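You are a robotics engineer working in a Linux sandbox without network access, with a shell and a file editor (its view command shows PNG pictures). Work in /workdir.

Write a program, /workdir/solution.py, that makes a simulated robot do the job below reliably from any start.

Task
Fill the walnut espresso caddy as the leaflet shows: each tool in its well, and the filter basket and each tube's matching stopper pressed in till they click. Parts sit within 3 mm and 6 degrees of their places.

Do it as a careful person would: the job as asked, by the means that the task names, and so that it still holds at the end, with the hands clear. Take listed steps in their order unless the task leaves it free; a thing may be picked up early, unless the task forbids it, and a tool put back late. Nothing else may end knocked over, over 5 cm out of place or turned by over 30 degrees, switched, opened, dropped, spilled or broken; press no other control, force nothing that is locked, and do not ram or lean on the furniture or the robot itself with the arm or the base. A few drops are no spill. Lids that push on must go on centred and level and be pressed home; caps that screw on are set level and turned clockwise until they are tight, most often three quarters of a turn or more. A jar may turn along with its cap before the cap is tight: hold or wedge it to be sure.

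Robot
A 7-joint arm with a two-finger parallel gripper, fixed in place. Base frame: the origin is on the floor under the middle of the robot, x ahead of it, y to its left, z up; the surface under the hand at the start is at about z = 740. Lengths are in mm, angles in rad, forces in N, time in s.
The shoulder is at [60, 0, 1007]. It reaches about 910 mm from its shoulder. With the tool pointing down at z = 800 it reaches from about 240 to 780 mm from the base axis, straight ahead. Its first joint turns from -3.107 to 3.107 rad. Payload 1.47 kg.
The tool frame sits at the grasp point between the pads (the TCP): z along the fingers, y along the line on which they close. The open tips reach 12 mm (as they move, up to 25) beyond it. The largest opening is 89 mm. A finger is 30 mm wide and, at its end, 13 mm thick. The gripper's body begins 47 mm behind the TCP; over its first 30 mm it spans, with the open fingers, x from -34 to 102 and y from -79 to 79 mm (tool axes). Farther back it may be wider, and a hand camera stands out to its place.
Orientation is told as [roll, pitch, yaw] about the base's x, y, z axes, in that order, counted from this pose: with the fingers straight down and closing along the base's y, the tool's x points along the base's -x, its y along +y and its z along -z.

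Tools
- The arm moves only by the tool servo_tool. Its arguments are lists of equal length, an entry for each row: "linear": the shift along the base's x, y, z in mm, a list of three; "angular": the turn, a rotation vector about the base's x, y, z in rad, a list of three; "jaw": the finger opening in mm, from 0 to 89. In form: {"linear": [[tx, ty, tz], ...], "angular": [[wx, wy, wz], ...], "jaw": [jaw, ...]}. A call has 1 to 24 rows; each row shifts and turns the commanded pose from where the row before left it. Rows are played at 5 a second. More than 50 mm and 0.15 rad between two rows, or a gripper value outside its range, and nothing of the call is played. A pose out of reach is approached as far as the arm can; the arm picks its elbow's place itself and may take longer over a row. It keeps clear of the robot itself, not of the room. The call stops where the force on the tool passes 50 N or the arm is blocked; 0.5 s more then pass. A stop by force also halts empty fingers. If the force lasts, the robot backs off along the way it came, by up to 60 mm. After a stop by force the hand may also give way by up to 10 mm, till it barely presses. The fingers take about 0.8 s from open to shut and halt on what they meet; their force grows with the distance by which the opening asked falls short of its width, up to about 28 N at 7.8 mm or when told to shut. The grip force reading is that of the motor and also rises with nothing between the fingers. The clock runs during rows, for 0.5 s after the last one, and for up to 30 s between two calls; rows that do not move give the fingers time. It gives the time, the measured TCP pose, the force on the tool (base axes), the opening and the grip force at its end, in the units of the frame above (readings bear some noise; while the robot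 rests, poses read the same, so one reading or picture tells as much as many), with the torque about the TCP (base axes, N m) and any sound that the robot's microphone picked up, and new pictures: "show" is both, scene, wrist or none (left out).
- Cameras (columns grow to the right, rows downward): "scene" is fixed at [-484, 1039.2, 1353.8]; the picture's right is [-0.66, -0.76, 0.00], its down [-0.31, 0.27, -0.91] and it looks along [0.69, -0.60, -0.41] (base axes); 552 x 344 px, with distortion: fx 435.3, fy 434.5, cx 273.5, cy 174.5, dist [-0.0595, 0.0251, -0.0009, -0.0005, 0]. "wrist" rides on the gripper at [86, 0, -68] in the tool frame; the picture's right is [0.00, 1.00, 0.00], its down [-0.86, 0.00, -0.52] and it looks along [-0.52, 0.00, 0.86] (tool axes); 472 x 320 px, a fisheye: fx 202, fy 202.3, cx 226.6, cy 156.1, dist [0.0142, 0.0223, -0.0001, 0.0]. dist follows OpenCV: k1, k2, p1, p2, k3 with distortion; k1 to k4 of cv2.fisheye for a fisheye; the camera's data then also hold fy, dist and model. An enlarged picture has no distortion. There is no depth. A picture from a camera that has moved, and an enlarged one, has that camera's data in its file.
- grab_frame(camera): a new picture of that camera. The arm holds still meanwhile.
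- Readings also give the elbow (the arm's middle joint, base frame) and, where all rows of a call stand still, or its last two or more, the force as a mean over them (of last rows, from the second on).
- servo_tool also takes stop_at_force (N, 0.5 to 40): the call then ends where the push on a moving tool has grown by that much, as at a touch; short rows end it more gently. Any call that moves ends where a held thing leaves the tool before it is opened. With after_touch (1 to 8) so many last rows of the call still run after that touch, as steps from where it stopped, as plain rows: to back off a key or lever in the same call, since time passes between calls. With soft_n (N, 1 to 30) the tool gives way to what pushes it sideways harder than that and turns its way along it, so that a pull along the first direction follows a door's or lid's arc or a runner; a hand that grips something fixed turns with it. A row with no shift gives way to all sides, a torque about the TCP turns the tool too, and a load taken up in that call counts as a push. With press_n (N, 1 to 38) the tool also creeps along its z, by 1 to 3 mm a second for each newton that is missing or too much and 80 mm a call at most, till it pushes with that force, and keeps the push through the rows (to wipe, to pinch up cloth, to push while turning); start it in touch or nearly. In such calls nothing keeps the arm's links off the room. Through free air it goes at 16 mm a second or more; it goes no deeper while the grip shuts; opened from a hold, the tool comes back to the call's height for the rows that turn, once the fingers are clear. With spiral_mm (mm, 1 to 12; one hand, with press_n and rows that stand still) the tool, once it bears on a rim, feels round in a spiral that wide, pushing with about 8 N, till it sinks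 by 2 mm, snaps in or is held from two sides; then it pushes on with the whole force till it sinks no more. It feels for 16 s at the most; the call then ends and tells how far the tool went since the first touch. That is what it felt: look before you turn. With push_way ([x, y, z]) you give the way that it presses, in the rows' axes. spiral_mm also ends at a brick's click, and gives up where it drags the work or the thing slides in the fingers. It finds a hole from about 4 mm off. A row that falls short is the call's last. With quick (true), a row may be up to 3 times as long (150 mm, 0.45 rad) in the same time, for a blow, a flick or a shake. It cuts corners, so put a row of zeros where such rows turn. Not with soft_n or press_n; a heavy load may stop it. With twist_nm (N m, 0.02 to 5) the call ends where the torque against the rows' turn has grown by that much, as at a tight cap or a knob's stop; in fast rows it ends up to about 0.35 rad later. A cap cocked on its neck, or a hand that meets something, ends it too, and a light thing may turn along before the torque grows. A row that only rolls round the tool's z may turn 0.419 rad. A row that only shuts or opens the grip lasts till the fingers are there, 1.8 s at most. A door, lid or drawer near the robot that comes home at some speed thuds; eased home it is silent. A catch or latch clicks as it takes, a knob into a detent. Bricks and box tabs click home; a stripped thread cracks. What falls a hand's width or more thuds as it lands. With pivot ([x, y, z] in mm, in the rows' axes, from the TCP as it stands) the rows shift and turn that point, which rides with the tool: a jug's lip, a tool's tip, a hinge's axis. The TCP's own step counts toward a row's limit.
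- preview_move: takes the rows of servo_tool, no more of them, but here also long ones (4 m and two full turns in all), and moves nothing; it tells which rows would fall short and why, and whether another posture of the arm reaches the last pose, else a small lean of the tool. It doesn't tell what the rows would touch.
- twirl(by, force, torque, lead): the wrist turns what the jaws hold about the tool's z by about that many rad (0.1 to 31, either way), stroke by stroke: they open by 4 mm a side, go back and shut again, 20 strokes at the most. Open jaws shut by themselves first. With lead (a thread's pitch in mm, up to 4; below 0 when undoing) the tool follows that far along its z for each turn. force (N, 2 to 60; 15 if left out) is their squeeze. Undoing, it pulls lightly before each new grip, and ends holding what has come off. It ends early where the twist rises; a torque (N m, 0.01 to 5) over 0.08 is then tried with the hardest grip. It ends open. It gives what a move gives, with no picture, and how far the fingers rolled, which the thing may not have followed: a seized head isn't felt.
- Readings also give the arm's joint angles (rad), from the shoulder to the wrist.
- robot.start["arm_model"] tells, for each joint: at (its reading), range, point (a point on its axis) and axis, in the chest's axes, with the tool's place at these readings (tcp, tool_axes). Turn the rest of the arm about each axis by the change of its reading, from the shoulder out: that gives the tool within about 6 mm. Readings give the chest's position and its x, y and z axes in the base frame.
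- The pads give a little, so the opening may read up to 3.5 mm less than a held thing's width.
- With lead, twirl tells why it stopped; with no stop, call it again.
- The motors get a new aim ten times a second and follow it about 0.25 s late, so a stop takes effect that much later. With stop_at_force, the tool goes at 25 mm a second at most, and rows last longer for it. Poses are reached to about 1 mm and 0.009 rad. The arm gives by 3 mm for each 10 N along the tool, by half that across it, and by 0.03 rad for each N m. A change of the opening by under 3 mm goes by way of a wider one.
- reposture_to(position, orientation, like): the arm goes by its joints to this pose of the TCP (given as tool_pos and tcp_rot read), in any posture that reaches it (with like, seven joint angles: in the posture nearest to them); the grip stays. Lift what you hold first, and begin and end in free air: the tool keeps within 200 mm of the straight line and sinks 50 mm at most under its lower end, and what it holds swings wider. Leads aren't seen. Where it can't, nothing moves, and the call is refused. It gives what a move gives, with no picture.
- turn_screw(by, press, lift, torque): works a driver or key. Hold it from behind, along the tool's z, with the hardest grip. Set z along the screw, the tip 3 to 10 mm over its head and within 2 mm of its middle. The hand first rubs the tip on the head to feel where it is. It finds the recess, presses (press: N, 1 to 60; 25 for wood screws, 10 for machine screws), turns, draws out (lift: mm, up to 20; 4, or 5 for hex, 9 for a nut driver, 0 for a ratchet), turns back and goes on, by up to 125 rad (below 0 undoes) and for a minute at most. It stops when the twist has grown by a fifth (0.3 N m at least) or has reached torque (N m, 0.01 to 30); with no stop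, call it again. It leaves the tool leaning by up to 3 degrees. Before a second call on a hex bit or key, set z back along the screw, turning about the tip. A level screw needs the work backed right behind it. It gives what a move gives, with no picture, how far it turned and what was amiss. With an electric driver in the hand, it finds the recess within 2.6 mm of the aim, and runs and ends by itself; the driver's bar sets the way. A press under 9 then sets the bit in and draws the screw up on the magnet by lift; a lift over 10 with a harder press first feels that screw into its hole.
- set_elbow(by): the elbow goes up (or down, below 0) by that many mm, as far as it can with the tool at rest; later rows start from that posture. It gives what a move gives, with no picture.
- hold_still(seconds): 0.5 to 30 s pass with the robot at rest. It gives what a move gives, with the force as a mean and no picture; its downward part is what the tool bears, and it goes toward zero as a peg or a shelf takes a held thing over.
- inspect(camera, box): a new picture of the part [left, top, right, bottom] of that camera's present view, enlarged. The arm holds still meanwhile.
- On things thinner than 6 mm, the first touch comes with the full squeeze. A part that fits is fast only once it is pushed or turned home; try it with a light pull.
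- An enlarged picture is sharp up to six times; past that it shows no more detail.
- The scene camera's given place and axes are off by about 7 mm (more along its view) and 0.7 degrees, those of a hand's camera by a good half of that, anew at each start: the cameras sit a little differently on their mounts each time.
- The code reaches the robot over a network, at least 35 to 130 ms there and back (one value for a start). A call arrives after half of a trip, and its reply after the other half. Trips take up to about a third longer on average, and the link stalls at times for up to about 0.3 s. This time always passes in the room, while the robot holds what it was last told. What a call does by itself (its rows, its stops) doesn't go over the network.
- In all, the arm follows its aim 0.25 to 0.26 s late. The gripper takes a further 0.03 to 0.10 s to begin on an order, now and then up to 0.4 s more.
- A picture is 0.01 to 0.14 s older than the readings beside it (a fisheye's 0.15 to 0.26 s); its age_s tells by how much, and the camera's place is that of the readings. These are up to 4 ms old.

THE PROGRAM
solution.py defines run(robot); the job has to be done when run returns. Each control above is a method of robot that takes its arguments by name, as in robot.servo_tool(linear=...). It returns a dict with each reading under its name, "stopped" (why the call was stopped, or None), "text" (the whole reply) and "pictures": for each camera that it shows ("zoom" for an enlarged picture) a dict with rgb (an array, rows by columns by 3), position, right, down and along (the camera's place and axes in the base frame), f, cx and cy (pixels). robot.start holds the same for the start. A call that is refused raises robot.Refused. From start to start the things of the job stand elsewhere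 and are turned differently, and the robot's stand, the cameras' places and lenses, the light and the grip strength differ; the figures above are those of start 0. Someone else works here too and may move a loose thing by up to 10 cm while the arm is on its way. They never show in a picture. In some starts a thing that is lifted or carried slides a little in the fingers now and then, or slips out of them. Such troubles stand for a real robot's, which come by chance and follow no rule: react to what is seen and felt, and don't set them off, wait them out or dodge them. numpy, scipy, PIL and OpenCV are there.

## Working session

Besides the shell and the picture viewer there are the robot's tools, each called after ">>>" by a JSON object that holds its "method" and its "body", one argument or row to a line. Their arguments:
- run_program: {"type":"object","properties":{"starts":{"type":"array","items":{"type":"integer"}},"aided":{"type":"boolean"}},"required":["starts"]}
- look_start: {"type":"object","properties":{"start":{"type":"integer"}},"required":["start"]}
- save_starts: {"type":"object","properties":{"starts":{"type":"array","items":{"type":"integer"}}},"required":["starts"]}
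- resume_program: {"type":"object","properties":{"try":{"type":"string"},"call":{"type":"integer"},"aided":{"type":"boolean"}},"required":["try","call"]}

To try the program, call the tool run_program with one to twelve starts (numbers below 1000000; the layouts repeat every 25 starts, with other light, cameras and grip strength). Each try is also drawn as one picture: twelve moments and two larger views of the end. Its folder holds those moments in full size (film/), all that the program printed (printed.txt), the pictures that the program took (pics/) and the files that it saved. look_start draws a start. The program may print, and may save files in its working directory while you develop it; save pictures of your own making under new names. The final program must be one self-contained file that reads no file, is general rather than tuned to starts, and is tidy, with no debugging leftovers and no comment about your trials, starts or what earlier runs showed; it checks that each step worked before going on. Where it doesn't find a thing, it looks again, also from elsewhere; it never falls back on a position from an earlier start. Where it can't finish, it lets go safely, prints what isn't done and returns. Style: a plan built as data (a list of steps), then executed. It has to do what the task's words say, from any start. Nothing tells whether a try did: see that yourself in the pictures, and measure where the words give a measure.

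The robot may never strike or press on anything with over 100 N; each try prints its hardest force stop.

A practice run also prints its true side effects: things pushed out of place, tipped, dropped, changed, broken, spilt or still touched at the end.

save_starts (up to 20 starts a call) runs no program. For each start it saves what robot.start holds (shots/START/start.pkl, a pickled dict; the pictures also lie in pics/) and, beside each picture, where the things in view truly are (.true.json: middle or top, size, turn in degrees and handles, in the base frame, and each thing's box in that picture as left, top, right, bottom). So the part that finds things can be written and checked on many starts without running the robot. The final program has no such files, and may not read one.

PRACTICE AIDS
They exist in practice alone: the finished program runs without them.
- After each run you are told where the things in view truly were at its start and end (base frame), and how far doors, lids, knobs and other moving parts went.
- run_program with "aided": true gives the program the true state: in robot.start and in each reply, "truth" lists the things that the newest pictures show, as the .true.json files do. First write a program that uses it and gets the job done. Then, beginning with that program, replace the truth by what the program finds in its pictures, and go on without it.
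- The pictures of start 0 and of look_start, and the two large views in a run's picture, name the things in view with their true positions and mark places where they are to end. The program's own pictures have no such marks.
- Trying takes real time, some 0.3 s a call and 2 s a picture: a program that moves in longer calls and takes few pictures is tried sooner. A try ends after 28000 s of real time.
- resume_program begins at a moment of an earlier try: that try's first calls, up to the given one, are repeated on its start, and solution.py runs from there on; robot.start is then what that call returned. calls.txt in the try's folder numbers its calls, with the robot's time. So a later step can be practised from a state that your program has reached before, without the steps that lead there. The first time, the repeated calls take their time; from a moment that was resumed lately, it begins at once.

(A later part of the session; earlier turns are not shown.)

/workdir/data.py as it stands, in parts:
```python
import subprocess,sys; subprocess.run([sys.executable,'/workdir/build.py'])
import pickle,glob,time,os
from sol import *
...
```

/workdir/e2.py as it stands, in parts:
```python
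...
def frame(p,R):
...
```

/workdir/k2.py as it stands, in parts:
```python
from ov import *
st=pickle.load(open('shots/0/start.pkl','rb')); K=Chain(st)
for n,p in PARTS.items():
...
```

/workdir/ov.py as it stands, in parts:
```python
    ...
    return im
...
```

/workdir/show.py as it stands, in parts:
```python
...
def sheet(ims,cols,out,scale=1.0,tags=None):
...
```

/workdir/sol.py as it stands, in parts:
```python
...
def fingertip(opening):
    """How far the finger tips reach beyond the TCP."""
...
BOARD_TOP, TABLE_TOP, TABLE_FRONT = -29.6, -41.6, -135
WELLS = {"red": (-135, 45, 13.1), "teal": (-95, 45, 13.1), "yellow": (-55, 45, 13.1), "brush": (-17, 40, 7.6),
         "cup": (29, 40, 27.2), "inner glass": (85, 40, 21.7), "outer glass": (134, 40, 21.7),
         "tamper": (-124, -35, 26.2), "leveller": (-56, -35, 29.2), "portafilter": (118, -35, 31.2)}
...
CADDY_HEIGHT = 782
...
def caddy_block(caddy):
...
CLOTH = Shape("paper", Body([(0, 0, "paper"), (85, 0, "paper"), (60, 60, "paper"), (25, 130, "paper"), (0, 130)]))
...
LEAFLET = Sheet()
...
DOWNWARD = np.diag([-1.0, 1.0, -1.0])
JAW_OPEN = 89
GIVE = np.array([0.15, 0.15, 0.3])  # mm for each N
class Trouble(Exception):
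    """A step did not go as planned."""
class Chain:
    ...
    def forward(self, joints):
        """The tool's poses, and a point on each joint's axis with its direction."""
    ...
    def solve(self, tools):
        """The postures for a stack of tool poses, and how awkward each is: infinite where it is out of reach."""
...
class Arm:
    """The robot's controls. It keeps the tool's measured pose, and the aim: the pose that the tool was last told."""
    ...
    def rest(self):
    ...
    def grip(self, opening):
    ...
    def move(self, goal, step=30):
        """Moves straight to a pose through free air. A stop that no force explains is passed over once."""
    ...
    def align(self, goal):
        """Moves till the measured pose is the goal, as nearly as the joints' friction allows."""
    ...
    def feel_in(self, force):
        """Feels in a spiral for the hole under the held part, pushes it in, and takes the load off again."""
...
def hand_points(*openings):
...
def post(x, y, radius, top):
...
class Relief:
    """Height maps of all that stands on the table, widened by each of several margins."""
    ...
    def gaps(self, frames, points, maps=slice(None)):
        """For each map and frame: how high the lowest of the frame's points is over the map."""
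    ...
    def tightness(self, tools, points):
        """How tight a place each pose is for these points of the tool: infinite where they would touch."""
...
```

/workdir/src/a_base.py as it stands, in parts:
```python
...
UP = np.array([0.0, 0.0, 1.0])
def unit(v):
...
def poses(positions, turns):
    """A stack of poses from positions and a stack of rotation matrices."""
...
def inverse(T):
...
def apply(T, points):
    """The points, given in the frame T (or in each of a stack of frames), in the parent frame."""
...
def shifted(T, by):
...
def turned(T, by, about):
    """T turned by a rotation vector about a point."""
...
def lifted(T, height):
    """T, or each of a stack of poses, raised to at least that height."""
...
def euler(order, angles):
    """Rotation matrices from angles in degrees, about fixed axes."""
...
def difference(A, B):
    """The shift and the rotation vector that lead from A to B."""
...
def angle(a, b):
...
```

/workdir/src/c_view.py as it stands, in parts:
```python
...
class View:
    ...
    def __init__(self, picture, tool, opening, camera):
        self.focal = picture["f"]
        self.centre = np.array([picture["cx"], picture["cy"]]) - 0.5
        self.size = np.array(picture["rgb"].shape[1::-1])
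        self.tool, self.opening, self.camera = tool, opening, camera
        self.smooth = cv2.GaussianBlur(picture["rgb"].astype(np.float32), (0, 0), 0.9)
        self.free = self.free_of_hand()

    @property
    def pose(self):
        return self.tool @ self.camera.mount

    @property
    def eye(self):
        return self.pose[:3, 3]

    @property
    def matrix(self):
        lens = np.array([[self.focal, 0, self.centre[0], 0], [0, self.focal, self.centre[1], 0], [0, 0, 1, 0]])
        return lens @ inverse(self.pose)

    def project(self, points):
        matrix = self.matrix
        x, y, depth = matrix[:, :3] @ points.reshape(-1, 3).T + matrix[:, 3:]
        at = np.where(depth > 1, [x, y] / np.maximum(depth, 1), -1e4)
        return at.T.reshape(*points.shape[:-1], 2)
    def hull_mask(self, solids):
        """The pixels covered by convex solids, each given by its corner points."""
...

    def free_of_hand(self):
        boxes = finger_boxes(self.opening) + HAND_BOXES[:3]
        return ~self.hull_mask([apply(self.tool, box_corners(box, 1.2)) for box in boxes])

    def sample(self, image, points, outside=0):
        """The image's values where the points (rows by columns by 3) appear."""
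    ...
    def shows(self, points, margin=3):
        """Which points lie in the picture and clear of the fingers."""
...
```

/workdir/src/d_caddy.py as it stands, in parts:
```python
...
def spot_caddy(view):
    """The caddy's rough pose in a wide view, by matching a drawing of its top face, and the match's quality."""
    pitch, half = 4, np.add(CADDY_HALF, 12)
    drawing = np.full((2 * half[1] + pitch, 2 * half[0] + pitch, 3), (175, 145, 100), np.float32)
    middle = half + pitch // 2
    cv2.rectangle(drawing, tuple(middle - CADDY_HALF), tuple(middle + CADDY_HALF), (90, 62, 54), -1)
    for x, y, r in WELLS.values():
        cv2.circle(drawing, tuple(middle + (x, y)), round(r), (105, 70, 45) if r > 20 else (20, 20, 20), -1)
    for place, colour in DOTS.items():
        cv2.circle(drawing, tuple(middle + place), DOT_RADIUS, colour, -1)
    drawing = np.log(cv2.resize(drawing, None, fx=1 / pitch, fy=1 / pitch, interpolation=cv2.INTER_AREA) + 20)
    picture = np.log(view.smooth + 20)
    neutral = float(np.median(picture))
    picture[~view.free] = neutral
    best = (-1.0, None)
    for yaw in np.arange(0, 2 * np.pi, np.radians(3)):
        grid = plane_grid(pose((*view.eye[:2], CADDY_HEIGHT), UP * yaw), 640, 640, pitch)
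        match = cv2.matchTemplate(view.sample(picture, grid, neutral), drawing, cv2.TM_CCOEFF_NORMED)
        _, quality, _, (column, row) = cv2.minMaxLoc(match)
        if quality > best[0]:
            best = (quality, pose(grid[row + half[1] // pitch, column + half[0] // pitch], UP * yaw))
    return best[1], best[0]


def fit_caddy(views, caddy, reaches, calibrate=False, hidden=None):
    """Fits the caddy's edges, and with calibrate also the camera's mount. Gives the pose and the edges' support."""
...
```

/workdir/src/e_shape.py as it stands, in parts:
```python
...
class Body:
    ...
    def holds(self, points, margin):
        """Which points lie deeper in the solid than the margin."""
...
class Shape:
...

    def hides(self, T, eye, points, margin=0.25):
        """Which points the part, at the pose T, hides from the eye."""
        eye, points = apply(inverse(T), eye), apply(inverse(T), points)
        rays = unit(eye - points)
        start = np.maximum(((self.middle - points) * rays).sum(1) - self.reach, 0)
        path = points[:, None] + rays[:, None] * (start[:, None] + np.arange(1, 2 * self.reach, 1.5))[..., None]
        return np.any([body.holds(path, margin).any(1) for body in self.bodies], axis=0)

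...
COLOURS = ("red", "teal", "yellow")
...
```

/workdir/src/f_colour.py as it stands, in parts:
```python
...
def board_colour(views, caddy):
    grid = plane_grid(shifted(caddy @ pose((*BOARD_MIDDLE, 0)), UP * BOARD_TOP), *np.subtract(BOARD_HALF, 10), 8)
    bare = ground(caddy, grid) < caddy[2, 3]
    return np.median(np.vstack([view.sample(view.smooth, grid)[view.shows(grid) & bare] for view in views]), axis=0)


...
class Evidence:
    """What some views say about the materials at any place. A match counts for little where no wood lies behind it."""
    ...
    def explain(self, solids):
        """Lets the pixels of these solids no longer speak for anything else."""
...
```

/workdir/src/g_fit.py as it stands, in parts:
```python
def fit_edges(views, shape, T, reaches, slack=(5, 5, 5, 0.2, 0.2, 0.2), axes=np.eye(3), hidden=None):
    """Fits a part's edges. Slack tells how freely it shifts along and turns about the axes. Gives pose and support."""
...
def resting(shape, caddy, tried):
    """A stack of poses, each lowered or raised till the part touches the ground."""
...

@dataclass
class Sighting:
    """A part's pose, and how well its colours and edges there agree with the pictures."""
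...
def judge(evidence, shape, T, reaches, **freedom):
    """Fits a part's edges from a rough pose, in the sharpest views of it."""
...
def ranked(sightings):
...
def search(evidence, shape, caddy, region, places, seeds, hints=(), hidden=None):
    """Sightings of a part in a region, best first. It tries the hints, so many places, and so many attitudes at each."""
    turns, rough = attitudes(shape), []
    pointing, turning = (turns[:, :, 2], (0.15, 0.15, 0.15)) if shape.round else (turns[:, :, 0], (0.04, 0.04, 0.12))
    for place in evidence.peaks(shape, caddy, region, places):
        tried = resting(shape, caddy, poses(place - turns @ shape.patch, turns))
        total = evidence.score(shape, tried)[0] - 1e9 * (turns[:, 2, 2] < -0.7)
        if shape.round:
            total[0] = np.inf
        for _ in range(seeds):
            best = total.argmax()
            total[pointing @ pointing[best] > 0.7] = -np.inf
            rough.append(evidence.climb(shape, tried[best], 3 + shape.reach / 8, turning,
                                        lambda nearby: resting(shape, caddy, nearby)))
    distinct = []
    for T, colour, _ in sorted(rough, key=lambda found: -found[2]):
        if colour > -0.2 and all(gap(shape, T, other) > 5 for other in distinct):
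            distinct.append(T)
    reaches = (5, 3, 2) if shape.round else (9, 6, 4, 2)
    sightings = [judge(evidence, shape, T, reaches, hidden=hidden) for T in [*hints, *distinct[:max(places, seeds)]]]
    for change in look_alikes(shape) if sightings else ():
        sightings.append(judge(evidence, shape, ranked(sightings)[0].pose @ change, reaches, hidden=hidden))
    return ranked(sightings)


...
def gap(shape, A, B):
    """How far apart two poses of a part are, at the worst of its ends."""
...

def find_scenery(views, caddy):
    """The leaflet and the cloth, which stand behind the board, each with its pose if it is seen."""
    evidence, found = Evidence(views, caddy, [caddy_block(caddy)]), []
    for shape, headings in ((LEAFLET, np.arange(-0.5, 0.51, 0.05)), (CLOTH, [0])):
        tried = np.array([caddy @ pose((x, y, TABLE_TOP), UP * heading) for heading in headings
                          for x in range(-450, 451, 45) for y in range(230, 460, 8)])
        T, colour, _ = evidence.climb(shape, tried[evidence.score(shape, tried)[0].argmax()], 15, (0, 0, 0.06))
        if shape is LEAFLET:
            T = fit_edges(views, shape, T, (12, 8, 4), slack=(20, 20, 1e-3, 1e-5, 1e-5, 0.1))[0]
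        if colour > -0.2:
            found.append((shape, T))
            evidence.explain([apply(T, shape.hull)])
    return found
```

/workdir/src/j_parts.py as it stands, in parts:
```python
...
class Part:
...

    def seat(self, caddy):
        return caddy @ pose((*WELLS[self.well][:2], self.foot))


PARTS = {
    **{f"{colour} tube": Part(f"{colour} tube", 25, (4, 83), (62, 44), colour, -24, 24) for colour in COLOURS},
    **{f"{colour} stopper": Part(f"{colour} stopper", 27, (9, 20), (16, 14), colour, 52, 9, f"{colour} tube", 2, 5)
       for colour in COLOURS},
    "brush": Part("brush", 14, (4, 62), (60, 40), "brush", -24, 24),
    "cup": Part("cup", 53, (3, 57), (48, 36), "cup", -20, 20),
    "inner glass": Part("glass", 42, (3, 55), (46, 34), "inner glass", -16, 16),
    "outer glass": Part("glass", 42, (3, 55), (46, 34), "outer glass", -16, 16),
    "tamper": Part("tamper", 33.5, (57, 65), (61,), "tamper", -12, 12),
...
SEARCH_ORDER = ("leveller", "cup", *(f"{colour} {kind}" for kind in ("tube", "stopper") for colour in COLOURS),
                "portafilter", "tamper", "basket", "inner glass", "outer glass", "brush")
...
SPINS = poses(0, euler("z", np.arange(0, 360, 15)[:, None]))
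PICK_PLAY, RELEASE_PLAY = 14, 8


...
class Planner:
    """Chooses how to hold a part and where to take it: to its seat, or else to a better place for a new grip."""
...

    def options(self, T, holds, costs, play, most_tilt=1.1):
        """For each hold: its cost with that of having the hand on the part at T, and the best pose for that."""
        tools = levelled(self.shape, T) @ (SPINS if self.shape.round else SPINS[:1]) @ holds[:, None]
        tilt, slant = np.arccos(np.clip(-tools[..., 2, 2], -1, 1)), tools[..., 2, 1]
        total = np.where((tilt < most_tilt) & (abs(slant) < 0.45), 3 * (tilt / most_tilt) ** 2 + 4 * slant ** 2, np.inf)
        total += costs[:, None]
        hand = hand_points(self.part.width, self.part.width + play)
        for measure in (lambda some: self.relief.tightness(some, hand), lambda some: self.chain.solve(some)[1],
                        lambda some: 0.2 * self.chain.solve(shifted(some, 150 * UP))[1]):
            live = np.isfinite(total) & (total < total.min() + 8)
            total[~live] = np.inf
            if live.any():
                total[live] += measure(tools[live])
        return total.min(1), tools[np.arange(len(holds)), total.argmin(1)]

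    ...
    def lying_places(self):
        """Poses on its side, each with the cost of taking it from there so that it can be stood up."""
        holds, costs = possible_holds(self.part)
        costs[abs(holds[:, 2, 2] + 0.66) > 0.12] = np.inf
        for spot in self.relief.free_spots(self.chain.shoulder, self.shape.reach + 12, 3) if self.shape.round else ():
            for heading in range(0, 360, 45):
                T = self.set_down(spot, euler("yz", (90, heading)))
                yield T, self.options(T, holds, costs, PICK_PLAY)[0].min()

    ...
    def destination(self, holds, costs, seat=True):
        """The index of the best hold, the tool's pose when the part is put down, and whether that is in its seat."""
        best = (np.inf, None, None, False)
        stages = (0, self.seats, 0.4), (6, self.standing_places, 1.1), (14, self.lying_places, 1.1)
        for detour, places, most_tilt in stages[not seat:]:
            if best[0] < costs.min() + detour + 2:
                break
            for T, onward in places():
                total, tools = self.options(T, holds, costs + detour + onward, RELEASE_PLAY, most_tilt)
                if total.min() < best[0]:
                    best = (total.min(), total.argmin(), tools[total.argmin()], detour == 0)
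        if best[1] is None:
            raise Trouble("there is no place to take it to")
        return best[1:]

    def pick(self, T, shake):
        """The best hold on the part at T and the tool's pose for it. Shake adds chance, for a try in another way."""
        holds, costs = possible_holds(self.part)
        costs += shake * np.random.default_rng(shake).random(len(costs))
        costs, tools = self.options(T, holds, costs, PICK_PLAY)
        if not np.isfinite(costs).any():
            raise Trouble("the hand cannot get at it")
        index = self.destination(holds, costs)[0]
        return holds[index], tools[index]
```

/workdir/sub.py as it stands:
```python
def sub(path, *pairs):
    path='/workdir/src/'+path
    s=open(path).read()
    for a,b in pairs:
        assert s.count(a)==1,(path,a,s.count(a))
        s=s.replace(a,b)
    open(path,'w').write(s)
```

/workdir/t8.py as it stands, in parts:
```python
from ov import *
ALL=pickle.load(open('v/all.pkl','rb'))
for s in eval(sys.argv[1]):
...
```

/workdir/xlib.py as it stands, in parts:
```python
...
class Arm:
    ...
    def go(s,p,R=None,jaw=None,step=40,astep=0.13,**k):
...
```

```bash
cd /workdir; python3 - <<'E'
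from sub import sub
sub('j_parts.py',
('def options(self, T, holds, costs, play, most_tilt=1.1):','def options(self, T, holds, costs, openings, most_tilt=1.1):'),
('hand = hand_points(self.part.width, self.part.width + play)','hand = hand_points(*openings)'),
('self.options(T, holds, costs, PICK_PLAY)[0].min()','self.options(T, holds, costs, self.part.taking)[0].min()'),
('costs + detour + onward, RELEASE_PLAY, most_tilt)','costs + detour + onward, self.part.leaving, most_tilt)'),
('costs, tools = self.options(T, holds, costs, PICK_PLAY)','costs, tools = self.options(T, holds, costs, self.part.taking)'),
('PICK_PLAY, RELEASE_PLAY = 14, 8\n',''),
('''    def seat(self, caddy):''','''    @property
    def taking(self):
        """The openings from and to which the fingers move to take the part."""
        return self.width + 14, self.width

    @property
    def leaving(self):
        return self.width, self.width + 8

    def seat(self, caddy):'''),
('''        return caddy @ pose((*WELLS[self.well][:2], self.foot))
''','''        return caddy @ pose((*WELLS[self.well][:2], self.foot))

    def sits(self, caddy, T):
        """Whether the pose T is in the seat; a part that clicks in may still lack its last push."""
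        local = inverse(self.seat(caddy)) @ T
        off = apply(local, self.shape.middle) - self.shape.middle
        turn = angle(local[:3, 2], UP) if self.shape.round else np.linalg.norm(difference(np.eye(4), local)[1])
        return np.hypot(*off[:2]) < 2.5 and -2.5 < off[2] < (4 if self.carrier else 2.2) and turn < 0.09
'''),
('''        index = self.destination(holds, costs)[0]
        return holds[index], tools[index]
''','''        index = self.destination(holds, costs)[0]
        return holds[index], tools[index]

    def thumb(self, T):
        """The tool's pose with the finger tips 5 mm over the top of the part at T."""
        hold = pose(UP * (self.shape.height + 5 + fingertip(self.part.thumb)), DOWNWARD)
        costs, tools = self.options(T, hold[None], np.zeros(1), [self.part.thumb])
        if not np.isfinite(costs[0]):
            raise Trouble("the hand cannot get at it")
        return tools[0]
'''))
sub('g_fit.py',('''def find_scenery(''','''def steadied(shape, T):
    """A fitted pose, set exactly upright if it nearly is."""
    if not shape.round or angle(T[:3, 2], UP) > 0.07:
        return T
    return pose(apply(T, shape.middle) - shape.middle)


def fit_held(view, caddy, part, hold):
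    """The sighting of a part between the fingers, where it may have slid or swung from the hold it was given."""
    evidence, axes = Evidence([view], caddy), view.tool[:3, :3]
    expected, pads = view.tool @ inverse(hold), apply(view.tool, UP * (fingertip(part.width) - 8))
    freedom, found = dict(slack=(4, 0.7, 4, 0.02, 0.1, 0.02), axes=axes), []
    for swings, slides in (((0, -0.2, 0.2), (0, 6, 12)), (np.arange(-1.6, 1.61, 0.2), (0, 9, 18, 27))):
        for swing, slide in product(swings, slides):
            T = shifted(turned(expected, axes[:, 1] * swing, pads), -UP * slide)
            found.append(judge(evidence, part.shape, T, (5, 3, 1.5, 1), **freedom))
        best = ranked(found)[0]
        if best.merit > SURE:
            break
    return found[0] if found[0].merit > best.merit - 0.03 else best


def find_scenery('''),
('''@dataclass
class Sighting:''','''SURE, LIKELY = 0.55, 0.35  # merits of sightings


@dataclass
class Sighting:'''))
E
cat > src/k_job.py <<'E'
# ---------------------------------------------------------------------------------------------------- the job

FREE_HEIGHT = BOARD_TOP + 125  # over the caddy's top: the empty hand passes here over any part, seen or not
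VIEW_TURNS = euler("zyz", list(product(range(0, 360, 45), (0, 12, 24, 36, 48), range(0, 360, 30))))


class Job:
    """What is known of the scene, and the steps of the work."""

    def __init__(self, robot):
        self.arm = Arm(robot)
        self.shoulder = self.arm.chain.shoulder
        self.caddy = self.ahead(0)
        self.scenery, self.loose, self.seated, self.clicked = [], {}, set(), set()
        self.held = self.hold = None

    # ------------------------------------------------------------------------------------------------ getting about

    def ahead(self, bearing):
        """A frame on the table at an easy reach."""
        return pose((*self.shoulder[:2], CADDY_HEIGHT), UP * (bearing - np.pi / 2)) @ pose((0, 420, 0))

    def known(self, without=None):
        """The poses of the parts that are in the scene."""
        seats = {name: PARTS[name].seat(self.caddy) for name in self.seated}
        return {name: T for name, T in {**self.loose, **seats}.items() if name != without}

    def relief(self, without=None):
        things = [(PARTS[name].shape, T) for name, T in self.known(without).items()] + self.scenery
        column = post(*self.shoulder[:2], 90, self.shoulder[2] - 20)
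        return Relief(self.caddy, [column] + [apply(T, slab) for shape, T in things for slab in shape.slabs])

    def planner(self, name):
        return Planner(PARTS[name], self.arm.chain, self.caddy, self.relief(name))

    def moving_points(self):
        """Points of the hand and of what it holds, in the tool's frame."""
        load = [apply(inverse(self.hold), PARTS[self.held].shape.points)] if self.held else []
        return np.vstack([hand_points(self.arm.opening), *load])

    def travel(self, goal):
        """Goes to a pose from above, crossing at the lowest height that is clear."""
        arm, relief, points = self.arm, self.relief(), self.moving_points()
        floor = self.caddy[2, 3] + (TABLE_TOP if self.held else FREE_HEIGHT)
        height, lack = min(arm.aim[2, 3], goal[2, 3]), 0
        for _ in range(25):
            height += lack + 2 * (lack > 0)
            ends = lifted(np.array([arm.aim, goal]), height)
            joints, awkward = arm.chain.solve(ends)
            path = arm.chain.forward(np.linspace(*joints, 40))[0]
            lack = max(18 - relief.gaps(path, points, [-1]).min(), floor - apply(path, points)[..., 2].min())
            if lack <= 0:
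                break
        if lack > 0 or not np.isfinite(awkward[1]):
            raise Trouble("there is no clear way there")
        if height > arm.aim[2, 3]:
            arm.move(ends[0], 15)
        arm.swing(ends[1], joints[1])
        if height > goal[2, 3]:
            arm.move(goal, 15)
        if np.linalg.norm(difference(arm.tool, goal)[0]) > 5:
            raise Trouble("the arm fell short")

    def face(self, target, wish, distance, relief, sideways=(0, 0, 0), apart_from=None):
        """Brings the camera to see the target from about the wished direction, with the hand over all parts."""
        directions, turns = VIEW_TURNS[:, :, 2], VIEW_TURNS @ DOWNWARD @ euler("y", 17)
        tools = poses(target + distance * directions - turns @ self.arm.camera.mount[:3, 3], turns)
        points = self.moving_points()
        extra = np.maximum(self.caddy[2, 3] + FREE_HEIGHT + 8 - apply(tools, points)[..., 2].min(1), 0) / directions[:, 2]
        tools = shifted(tools, extra[:, None] * directions)
        joints, cost = self.arm.chain.solve(tools)
        cost += 12 * (1 - directions @ unit(wish)) + 2 * (1 + turns[:, 2, 2]) - 2 * turns[:, :, 0] @ sideways
        cost += extra / 60 + 0.1 * abs(joints - self.arm.joints).sum(1)
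        cost += 3 * (relief.gaps(poses(target, VIEW_TURNS), np.outer(range(15, 130, 5), UP), [1])[0] < 0)
        if apart_from is not None:
            cost += 60 * np.maximum(directions @ unit(apart_from - target) - 0.78, 0)
        cost[relief.gaps(tools, points, [-1])[0] < 25] = np.inf
        if not np.isfinite(cost).any():
            raise Trouble("the place cannot be brought into view")
        self.travel(tools[cost.argmin()])

    # ------------------------------------------------------------------------------------------------ looking

    def look(self, target, radius):
        """A view of the scene, in which a held part is masked."""
        view = self.arm.look(target, radius)
        if self.held:
            view.mask(apply(view.tool @ inverse(self.hold), PARTS[self.held].shape.hull))
        return view

    def find_caddy(self):
        """Finds the caddy in a wide view and fits it in four closer ones, which also calibrate the camera."""
        camera, mount = self.arm.camera, self.arm.camera.mount
        for bearing in (0, -0.7, 0.7, -1.4, 1.4):
            relief, area, views = self.relief(), self.ahead(bearing), []
            self.face(area[:3, 3], UP, 430, relief, area[:3, 1])
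            caddy = spot_caddy(self.look(area[:3, 3], 750))
            for wish, sideways in (((-4, -1), (1, 0)), ((4, -1), (-1, 0)), ((4, 2), (0.6, 0.8)), ((-4, 4), (-0.6, 0.8))):
                self.face(caddy[:3, 3], caddy[:3, :3] @ (*wish, 10), 300, relief, caddy[:3, :2] @ sideways)
                views.append(self.look(caddy[:3, 3], 165))
            caddy, support = fit_caddy(views, caddy, (12, 8, 5, 3, 2, 1.5, 1.5), calibrate=not self.loose)
            if support > 0.3:
                self.caddy = caddy
                camera.white = board_colour(views, caddy)
                return
            camera.mount = mount
        raise Trouble("the caddy is not in sight")

    def refit_caddy(self, views):
        caddy, support = fit_caddy(views, self.caddy, (4, 2.5, 1.5, 1.2), hidden=self.relief().hides)
        if support < 0.25:
            self.find_caddy()
            self.survey()
            raise Trouble("the caddy had moved")
        self.caddy = caddy

    def evidence(self, views, explained=()):
        """What the views show, leaving out the named parts."""
        scenery = [apply(T, shape.hull) for shape, T in self.scenery]
        evidence, known = Evidence(views, self.caddy, [caddy_block(self.caddy), *scenery]), self.known()
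        evidence.explain([apply(known[name], PARTS[name].shape.hull) for name in explained])
        return evidence

    def seek(self, name, evidence, region, places, seeds, hints=()):
        """Sightings of a part, best first, without those that lie within another part."""
        part = PARTS[name]
        others = [(PARTS[other].shape, T) for other, T in self.known(name).items() if other != part.carrier]
        found = search(evidence, part.shape, self.caddy, region, places, seeds, hints, self.relief(name).hides)
        return [sighting for sighting in found
                if not any(shape.contains(T, apply(sighting.pose, part.shape.middle)) for shape, T in others)]

    def recheck(self, name, evidence):
        """The sighting of a part at its known pose."""
        return judge(evidence, PARTS[name].shape, self.known()[name], (3, 2, 1.5), hidden=self.relief(name).hides)

    def survey(self):
        """Looks over the whole board and the table round it, and finds every part that is not seated or held."""
        relief, views = self.relief(), []
        columns = np.linspace(-410, 320, 6) + np.random.default_rng(len(self.arm.sounds) + len(self.loose)).uniform(-15, 15)
        for x, y in [*product(columns, [-25]), *product(columns[::-1], [175])]:
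            target = apply(self.caddy, (x, y, BOARD_TOP))
            self.face(target, self.caddy[:3, :3] @ (-x / 3000, -0.12, 1), 330, relief)
            views.append(self.look(target, 200))
        self.scenery = self.scenery or find_scenery(views, self.caddy)
        evidence = self.evidence(views)
        self.loose = {name: T for name, T in self.loose.items() if self.recheck(name, evidence).merit > SURE}
        evidence = self.evidence(views, self.known())
        evidence.explain([caddy_block(self.caddy)])
        for places in (3, 6):
            doubtful = {}
            for name in [name for name in SEARCH_ORDER if name not in self.known() and name != self.held]:
                found = self.seek(name, evidence, ((-560, 480), (-150, 400)), places, 3)
                if found and found[0].merit > SURE + 0.1:
                    self.loose[name] = steadied(PARTS[name].shape, found[0].pose)
                    evidence.explain([apply(found[0].pose, PARTS[name].shape.hull)])
                else:
                    doubtful[name] = distinct(PARTS[name].shape, [s.pose for s in found if s.merit > LIKELY], 40)
            for name, candidates in doubtful.items():
                any(self.track(name, T) for T in candidates[:3])
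            evidence = self.evidence(views, self.known())

    def track(self, name, T):
        """Looks from two sides for a part at or near T and notes its pose. Gives the close and the wide views, if seen."""
        part, shape = PARTS[name], PARTS[name].shape
        self.loose[name] = T
        self.seated.discard(name)
        for _ in range(3):
            middle, relief, close, wide = apply(T, shape.middle), self.relief(name), [], []
            across = unit(np.cross(UP, middle - self.shoulder))
            across *= np.sign(np.dot(across, self.arm.tool[:3, 3] - middle) + 1e-6)
            for side in (1, -1):
                self.face(middle, UP + 0.45 * side * across, 220, relief, apart_from=close[0].eye if close else None)
                close.append(self.look(middle, shape.reach + 25))
                wide.append(self.look(middle, 200))
            if part.sits(self.caddy, T):
                self.refit_caddy(wide)
                sighting = self.recheck(name, self.evidence(close))
                if sighting.edges > LIKELY and part.sits(self.caddy, sighting.pose):
                    self.loose[name] = sighting.pose
                    return close, wide
            x, y, _ = apply(inverse(self.caddy) @ T, shape.patch)
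            found = self.seek(name, self.evidence(close), ((x - 30, x + 30), (y - 30, y + 30)), 2, 4, [T])
            if not found or found[0].merit < SURE:
                evidence = self.evidence(wide, self.known(name))
                found = self.seek(name, evidence, ((x - 140, x + 140), (y - 140, y + 140)), 3, 3)
            elif np.linalg.norm(apply(found[0].pose, shape.middle) - middle) < 18:
                self.loose[name] = steadied(shape, found[0].pose)
                return close, wide
            if not found or found[0].merit < LIKELY:
                break
            T = self.loose[name] = found[0].pose
        del self.loose[name]
        return None

    def locate(self, name):
        """Finds a part's exact pose, by a new survey if need be. Gives the close and the wide views of it."""
        views = self.track(name, self.known()[name]) if name in self.known() else None
        if not views:
            self.survey()
            views = self.track(name, self.loose[name]) if name in self.loose else None
        if not views:
            raise Trouble("it is not to be seen")
        return views

    def watch(self, views, without):
        """Follows up the loose parts that the views no longer show where they were."""
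        evidence = self.evidence(views)
        for name, T in list(self.loose.items()):
            in_view = all(view.shows(apply(T, PARTS[name].shape.hull), 8).mean() > 0.8 for view in views)
            if name != without and in_view and self.recheck(name, evidence).merit < LIKELY and not self.track(name, T):
                return self.survey()

    # ------------------------------------------------------------------------------------------------ handling

    def gripping(self):
        return abs(self.arm.opening - PARTS[self.held].width) < 4

    def check_hold(self, radius=0):
        """Measures how the part sits in the fingers. Gives the view, with the part masked."""
        part = PARTS[self.held]
        middle = apply(self.arm.tool @ inverse(self.hold), part.shape.middle)
        view = self.arm.look(middle, max(part.shape.reach + 20, radius))
        if not self.gripping():
            raise Trouble("it slipped out of the fingers")
        sighting = fit_held(view, self.caddy, part, self.hold)
        if sighting.merit < LIKELY:
            raise Trouble("it is not seen between the fingers")
        self.hold = inverse(sighting.pose) @ view.tool
        view.mask(apply(sighting.pose, part.shape.hull))
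        return view

    def pick(self, name, views, shake):
        """Takes a last look at a part from just over it, grips it and lifts it."""
        part, shape, arm, T = PARTS[name], PARTS[name].shape, self.arm, self.loose[name]
        planner = self.planner(name)
        hold, tool = planner.pick(T, shake)
        height = apply(T, shape.hull)[:, 2].max() + 30 - apply(tool, hand_points(part.width))[:, 2].min()
        arm.grip(part.taking[0])
        self.travel(shifted(tool, height * unit(UP - tool[2, 1] * tool[:3, 1])))
        last = self.look(apply(T, shape.middle), shape.reach + 25)
        sighting = self.recheck(name, self.evidence([last]))
        if sighting.merit < LIKELY + 0.05 or np.linalg.norm(apply(sighting.pose, shape.middle) - apply(T, shape.middle)) > 4:
            raise Trouble("it is no longer where it was")
        exact = steadied(shape, fit_edges([*views, last], shape, T, (2, 1.5), hidden=planner.relief.hides)[0])
        tool = exact @ inverse(T) @ tool
        arm.slide(tool, 2.5, stop_at_force=5)
        if np.linalg.norm(difference(arm.tool, tool)[0]) > 3.5:
            raise Trouble("the fingers met something on their way")
        arm.grip(0)
        if abs(arm.opening - part.width) > 3:
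            raise Trouble("the fingers did not shut on it")
        self.held, self.hold = name, hold
        del self.loose[name]
        arm.move(shifted(arm.aim, UP * 30), 6)
        self.check_hold()

    def put(self, seat=True):
        """Takes the held part to its seat, or to a free place if this hold does not allow that, and lets it go."""
        part, arm = PARTS[self.held], self.arm
        for _ in range(5):
            planned = self.hold
            _, tool, final = self.planner(self.held).destination(planned[None], np.zeros(1), seat)
            place = inverse(self.caddy) @ shifted(tool @ inverse(planned), -UP * part.spare * final)
            self.travel(shifted(self.caddy @ place @ planned, UP * (part.entry * final + 15)))
            view = self.check_hold(80 * final)
            if gap(part.shape, inverse(planned), inverse(self.hold)) > 4:
                continue
            if final:
                self.refit_caddy([view])
            goal = self.caddy @ place @ self.hold
            if self.insert(part, goal) if final else self.set_down(goal):
                return self.release(self.caddy @ place)
        raise Trouble("it does not go into its place")

    def set_down(self, goal):
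        self.arm.move(shifted(goal, UP * 6), 4)
        self.arm.slide(shifted(goal, -UP * 5), 0.7, stop_at_force=2.5)
        return True

    def insert(self, part, goal):
        """Lowers the held part into its hole, feeling for the hole if it meets the rim. Tells whether it went in."""
        arm = self.arm
        arm.sounds = ""
        arm.move(shifted(goal, UP * (part.entry + 5)), 4)
        arm.align(shifted(goal, UP * (part.entry + 5)))
        arm.slide(shifted(arm.aim, -UP * (part.entry + 9)), 1, stop_at_force=5)
        if arm.tool[2, 3] - goal[2, 3] > 0.6 * part.entry and self.gripping():
            arm.feel_in(8)
        if "snap" in arm.sounds:
            self.clicked.add(self.held)
        return arm.tool[2, 3] - goal[2, 3] < 0.6 * part.entry

    def release(self, T):
        self.arm.grip(PARTS[self.held].leaving[1])
        self.loose[self.held], self.held = T, None

    def let_go(self):
        """After trouble: frees the fingers, first setting down what they still hold."""
        arm = self.arm
        arm.rest()
        if self.held and self.gripping():
            try:
                self.put(seat=False)
            except Trouble:
                for _ in range(8):
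                    if not self.gripping() or not arm.slide(shifted(arm.aim, -UP * 40), 2, stop_at_force=3):
                        break
        if self.held:
            T = arm.tool @ inverse(self.hold)
            self.release(resting(PARTS[self.held].shape, self.caddy, T[None])[0])
        elif arm.jaw == 0:
            arm.grip(arm.opening + 14)

    # ------------------------------------------------------------------------------------------------ the steps

    def seat(self, name):
        """Moves a part till it is seen in its seat."""
        part, troubles = PARTS[name], 0
        if part.carrier and part.carrier not in self.seated:
            raise Trouble(f"the {part.carrier} is not in place")
        for _ in range(12):
            try:
                close, wide = self.locate(name)
                if part.sits(self.caddy, self.loose[name]):
                    del self.loose[name]
                    self.seated.add(name)
                    return
                self.clicked.discard(name)
                self.watch(wide, name)
                if name in self.loose:
                    self.pick(name, close, troubles)
                    self.put()
            except Trouble as trouble:
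                print(f"{name}: {trouble}")
                troubles += 1
                self.let_go()
        raise Trouble("it could not be seated")

    def press(self, name):
        """Presses a seated part with the finger tips till it clicks."""
        arm, part = self.arm, PARTS[name]
        if name not in self.seated:
            raise Trouble("it is not in its seat")
        for force in (20, 28, 36):
            if name in self.clicked:
                return
            tool = self.planner(name).thumb(part.seat(self.caddy))
            arm.grip(part.thumb)
            self.travel(tool)
            arm.sounds = ""
            arm.slide(shifted(tool, -UP * (7 + force * GIVE[2])), 0.8, stop_at_force=force)
            arm.move(shifted(tool, UP * 15), 5)
            if "snap" in arm.sounds:
                self.clicked.add(name)
        if name not in self.clicked:
            raise Trouble("it did not click")

    def review(self):
        """Looks the caddy over, and forgets the seat of any part that is not seen in it."""
        relief, views = self.relief(), []
        for x, side in ((-85, -1), (-85, 1), (80, -1), (80, 1)):
            target = apply(self.caddy, (x, 0, 15))
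            self.face(target, self.caddy[:3, :3] @ (0.4 * side, -0.15, 1), 260, relief)
            views.append(self.look(target, 115))
        self.refit_caddy(views)
        evidence = self.evidence(views)
        for name in sorted(self.seated):
            sighting = self.recheck(name, evidence)
            if sighting.edges < LIKELY - 0.1 or not PARTS[name].sits(self.caddy, sighting.pose):
                self.loose[name] = PARTS[name].seat(self.caddy)
                self.seated.remove(name)

    def withdraw(self):
        self.let_go()
        self.arm.grip(JAW_OPEN if self.arm.tool[2, 3] > self.caddy[2, 3] + FREE_HEIGHT else self.arm.jaw)
        self.face(self.caddy[:3, 3], UP, 380, self.relief())

    def is_done(self, step):
        action, *name = step
        return action in ("seat", "press") and name[0] in self.seated and (action == "seat" or name[0] in self.clicked)


E
cat > src/l_plan.py <<'E'
# ---------------------------------------------------------------------------------------------------- the plan

FILLING = [
    *[("seat", f"{colour} tube") for colour in COLOURS],
    *[(action, f"{colour} stopper") for colour in COLOURS for action in ("seat", "press")],
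    *[("seat", name) for name in ("brush", "cup", "inner glass", "outer glass", "tamper", "leveller", "portafilter")],
    ("seat", "basket"), ("press", "basket"),
]
# The second pass only repeats what the review found wanting.
PLAN = [("find_caddy",), ("survey",), *FILLING, ("review",), *FILLING, ("withdraw",)]


def run(robot):
    job = Job(robot)
    for step in PLAN:
        if job.is_done(step):
            continue
        try:
            getattr(job, step[0])(*step[1:])
        except Trouble as trouble:
            print(f"{' '.join(step)}: {trouble}")
            if step[0] == "find_caddy":
                break
    left = [" ".join(step) for step in FILLING if not job.is_done(step)]
    print(f"Not done: {', '.join(left)}." if left else "The caddy is filled.")
E
python3 - <<'E'
from sub import sub
sub('c_view.py',('''    def free_of_hand(self):''','''    def mask(self, corners):
        """Marks the pixels of a convex solid, and a fringe round them, as of no use."""
        self.free &= cv2.dilate(np.uint8(self.hull_mask([corners])), np.ones((9, 9), np.uint8)) == 0

    def free_of_hand(self):'''))
sub('d_caddy.py',('''by matching a drawing of its top face, and the match's quality."""''','''by matching a drawing of its top face."""'''),('return best[1], best[0]','return best[1]'))
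sub('e_shape.py',('''    def hides(self, T, eye, points, margin=0.25):''','''    def contains(self, T, point):
        return any(body.holds(apply(inverse(T), point), -2) for body in self.bodies)

    def hides(self, T, eye, points, margin=0.25):'''))
sub('g_fit.py',('''    distinct = []
    for T, colour, _ in sorted(rough, key=lambda found: -found[2]):
        if colour > -0.2 and all(gap(shape, T, other) > 5 for other in distinct):
            distinct.append(T)
''','''    rough = distinct(shape, [T for T, colour, _ in sorted(rough, key=lambda found: -found[2]) if colour > -0.2], 5)
'''),('*distinct[:max(places, seeds)]','*rough[:max(places, seeds)]'),
('''def steadied(''','''def distinct(shape, tried, spacing):
    """The poses, without those that lie close to an earlier one."""
    kept = []
    for T in tried:
        if all(gap(shape, T, other) > spacing for other in kept):
            kept.append(T)
    return kept


def steadied('''),
('''    return pose(apply(T, shape.middle) - shape.middle)
''','''    return turned(T, np.cross(T[:3, 2], UP), apply(T, shape.middle))
'''))
sub('f_colour.py',('''    return np.median(np.vstack([view.sample(view.smooth, grid)[view.shows(grid) & bare] for view in views]), axis=0)''','''    return np.median(np.vstack([view.sample(view.smooth, grid)[view.shows(grid) & bare] for view in views]), axis=0)'''))
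E
cat > k3.py <<'E'
from ov import *
ALL=pickle.load(open('v/all.pkl','rb'))
class FR:
    Refused=Exception
    start=pickle.load(open('shots/0/start.pkl','rb'))
def ang(t): return round(np.degrees(np.arccos(np.clip(-t[2,2],-1,1))))
for s in eval(sys.argv[1]):
    L,cam,V,C=load(s); S=[v for v in V if v.tag in('cal','survey')]; cam.white=board_colour(S,C).astype('f4')
    j=Job(FR); j.caddy=C; j.scenery=find_scenery(S,C); g=['inner glass','outer glass']
    for n,T in ALL[s]:
        n=g.pop(0) if n=='glass' else n; j.loose[n]=steadied(PARTS[n].shape,T)
    out=[]; t0=time.time()
    for a,n in FILLING:
        if a=='press':
            j.planner(n).thumb(PARTS[n].seat(C)); continue
        if n not in j.loose: out.append(n+' MISSING'); j.seated.add(n); continue
        txt=n.replace(' ','')[:5]+n.split()[-1][0]
        for k in range(4):
            try:
                P=j.planner(n); T=j.loose[n]; h,tool=P.pick(T,0); _,t2,fin=P.destination(h[None],np.zeros(1))
            except Trouble as e: txt+=' FAIL '+str(e); break
            tg=lambda t,o: P.relief.tightness(t[None],hand_points(*o))[0]
            a,b=tg(tool,P.part.taking),tg(t2,P.part.leaving)
            if k or not fin or max(ang(tool),ang(t2))>3 or max(a,b)>1.2: txt+=' [t%d b%d %d(%.1f)>%d(%.1f)]'%(np.degrees(angle(T[:3,2],UP)),ang(h),ang(tool),a,ang(t2),b)
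            if fin: break
            j.loose[n]=t2@inverse(h)
        del j.loose[n]; j.seated.add(n)
        if ' ' in txt: out.append(txt)
    print(s,round(time.time()-t0),'s',' | '.join(out),flush=True)
E
bash par.sh k3.py STARTS
```

```text
100 34 s tealtt [t89 b120 30(4.6)>30(0.9)] [t89 b50 40(0.7)>50(0.2)] [t0 b0 0(0.2)>0(0.4)] | redsts [t0 b10 10(0.8)>10(0.2)] | tampet [t15 b0 16(0.2)>0(0.2)] | portap [t4 b0 5(0.3)>0(0.7)]
103 79 s yellot [t89 b105 16(0.5)>15(0.4)] [t89 b50 40(0.8)>50(0.2)] [t0 b0 0(0.2)>0(0.4)] | redsts [t89 b90 1(0.5)>0(0.4)] [t89 b90 0(0.4)>0(0.4)] [t89 b90 0(0.4)>0(0.4)] [t89 b90 0(0.4)>0(0.4)] | cupc [t20 b0 20(0.2)>0(0.2)] | innerg [t18 b10 9(0.2)>10(0.3)] | outerg [t90 b120 29(0.5)>30(0.3)] [t89 b55 35(0.4)>55(0.3)] [t0 b0 0(0.2)>0(0.3)] | portap [t4 b20 19(1.0)>20(0.3)] [t0 b0 0(0.3)>0(0.7)]
109 43 s redtut [t54 b50 12(4.2)>50(0.3)] [t0 b0 0(0.2)>0(0.2)] | outerg [t89 b105 16(0.4)>15(0.3)] [t90 b45 45(0.5)>45(0.2)] [t0 b0 0(0.2)>0(0.3)] | portap [t4 b0 5(0.3)>0(0.7)]
116 40 s tealtt [t70 b90 20(0.4)>0(0.4)] [t89 b50 40(0.7)>50(0.2)] [t0 b0 0(0.2)>0(0.4)] | yellot [t0 b10 10(0.3)>10(0.5)] | innerg [t19 b0 20(0.3)>0(0.3)] | tampet [t98 b55 43(0.6)>55(0.2)] [t0 b0 0(0.2)>0(0.2)] | portap [t4 b36 39(0.8)>36(0.3)] [t0 b0 0(0.3)>0(0.7)] | baskeb [t24 b0 24(0.2)>0(0.8)]
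118 42 s tealtt [t0 b10 10(0.2)>10(0.4)] | innerg [t22 b10 12(0.2)>10(0.3)] | outerg [t79 b105 26(0.9)>15(0.3)] [t90 b45 45(0.5)>45(0.2)] [t0 b0 0(0.2)>0(0.3)] | portap [t4 b0 5(0.3)>0(0.7)]
123 35 s cupc [t25 b30 4(0.2)>30(0.2)] [t0 b0 0(0.2)>0(0.2)] | innerg [t22 b10 13(0.2)>10(0.3)] | outerg [t0 b20 20(0.2)>20(0.3)]
102 30 s tealtt [t0 b10 10(0.2)>10(0.5)] | brushb [t0 b10 10(0.2)>10(0.7)] | cupc [t16 b10 15(0.2)>10(0.2)] | tampet [t98 b55 43(0.5)>55(0.2)] [t0 b0 0(0.2)>0(0.2)] | portap [t4 b15 20(0.4)>15(1.1)] | baskeb [t25 b0 25(0.2)>0(0.8)]
105 42 s tealss [t8 b0 8(0.5)>0(0.4)] | yellos [t70 b75 15(4.6)>15(0.4)] [t89 b55 35(1.0)>55(1.1)] [t0 b0 0(0.3)>0(0.4)] | cupc [t22 b30 10(0.2)>30(0.2)] [t0 b0 0(0.2)>0(0.2)] | levell [t23 b30 9(0.3)>30(0.3)] [t0 b0 0(0.2)>0(0.8)] | portap [t5 b0 6(0.3)>0(0.7)]
112 45 s tealss [t0 b20 20(1.5)>20(0.4)] | yellos [t9 b20 13(4.6)>20(0.3)] | innerg [t89 b120 30(0.5)>30(0.3)] [t89 b50 40(0.5)>50(0.2)] [t0 b0 0(0.2)>0(0.3)] | levell [t18 b10 9(0.2)>10(0.6)] | portap [t5 b25 21(0.5)>25(0.3)] [t0 b0 0(0.3)>0(0.7)]
117 40 s innerg [t16 b0 16(0.2)>0(0.3)] | tampet [t98 b135 36(1.3)>45(0.4)] [t89 b45 45(0.3)>45(0.2)] [t0 b0 0(0.2)>0(0.2)] | portap [t5 b0 5(0.3)>0(0.7)]
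120 35 s yellot [t89 b105 15(0.4)>15(0.4)] [t90 b50 40(0.7)>50(0.2)] [t0 b0 0(0.2)>0(0.4)] | cupc [t17 b0 18(0.2)>0(0.2)] | tampet FAIL the hand cannot get at it | levell [t16 b0 17(0.2)>0(0.8)] | portap [t11 b0 12(0.8)>0(0.7)]
124 47 s tealtt [t0 b10 10(0.2)>10(0.4)] | redsts FAIL the hand cannot get at it | yellos [t89 b90 1(0.7)>0(0.4)] [t89 b90 0(0.4)>0(0.4)] [t89 b90 0(0.4)>0(0.4)] [t89 b90 0(0.4)>0(0.4)] | cupc [t15 b0 15(0.2)>0(0.2)] | outerg [t0 b10 10(0.2)>10(0.3)] | levell [t14 b30 19(0.2)>30(0.3)] [t0 b0 0(0.2)>0(0.8)]
```

```bash
cd /workdir; cat > k4.py <<'E'
from ov import *
ALL=pickle.load(open('v/all.pkl','rb'))
class FR:
    Refused=Exception
    start=pickle.load(open('shots/0/start.pkl','rb'))
def job(s):
    f=f'v/scen{s}.pkl'
    if not os.path.exists(f):
        L,cam,V,C=load(s); S=[v for v in V if v.tag in('cal','survey')]; cam.white=board_colour(S,C).astype('f4')
        pickle.dump((C,[(sh is LEAFLET,T) for sh,T in find_scenery(S,C)]),open(f,'wb'))
    C,sc=pickle.load(open(f,'rb'))
    j=Job(FR); j.caddy=C; j.scenery=[(LEAFLET if a else CLOTH,T) for a,T in sc]; g=['inner glass','outer glass']
    for n,T in ALL[s]:
        n=g.pop(0) if n=='glass' else n; j.loose[n]=steadied(PARTS[n].shape,T)
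    return j
if __name__=='__main__':
  ims=[]
  for s in eval(sys.argv[1]):
    j=job(s); R=j.relief(); m=R.maps[0][420:1120,200:1250]
    im=cv2.applyColorMap(np.uint8(np.clip((m+42)*2,0,255)),cv2.COLORMAP_TURBO)[:,:,::-1].copy()
    sh=apply(inverse(R.frame),j.shoulder)[:2]-(200,420)
    cv2.circle(im,tuple(sh.astype(int)),715,(255,255,255),1)
    for n,T in j.loose.items():
        if T[2,2]<0.8: p=apply(inverse(R.frame)@T,[0,0,PARTS[n].shape.height])[:2]-(200,420); cv2.circle(im,tuple(p.astype(int)),5,(255,255,255),-1)
    ims.append(im[::-1])
  sheet(ims,2,'v/a.png',0.7,eval(sys.argv[1]))
E
python3 k4.py "[100,120,124,116]"
```

```text
(no output)
```

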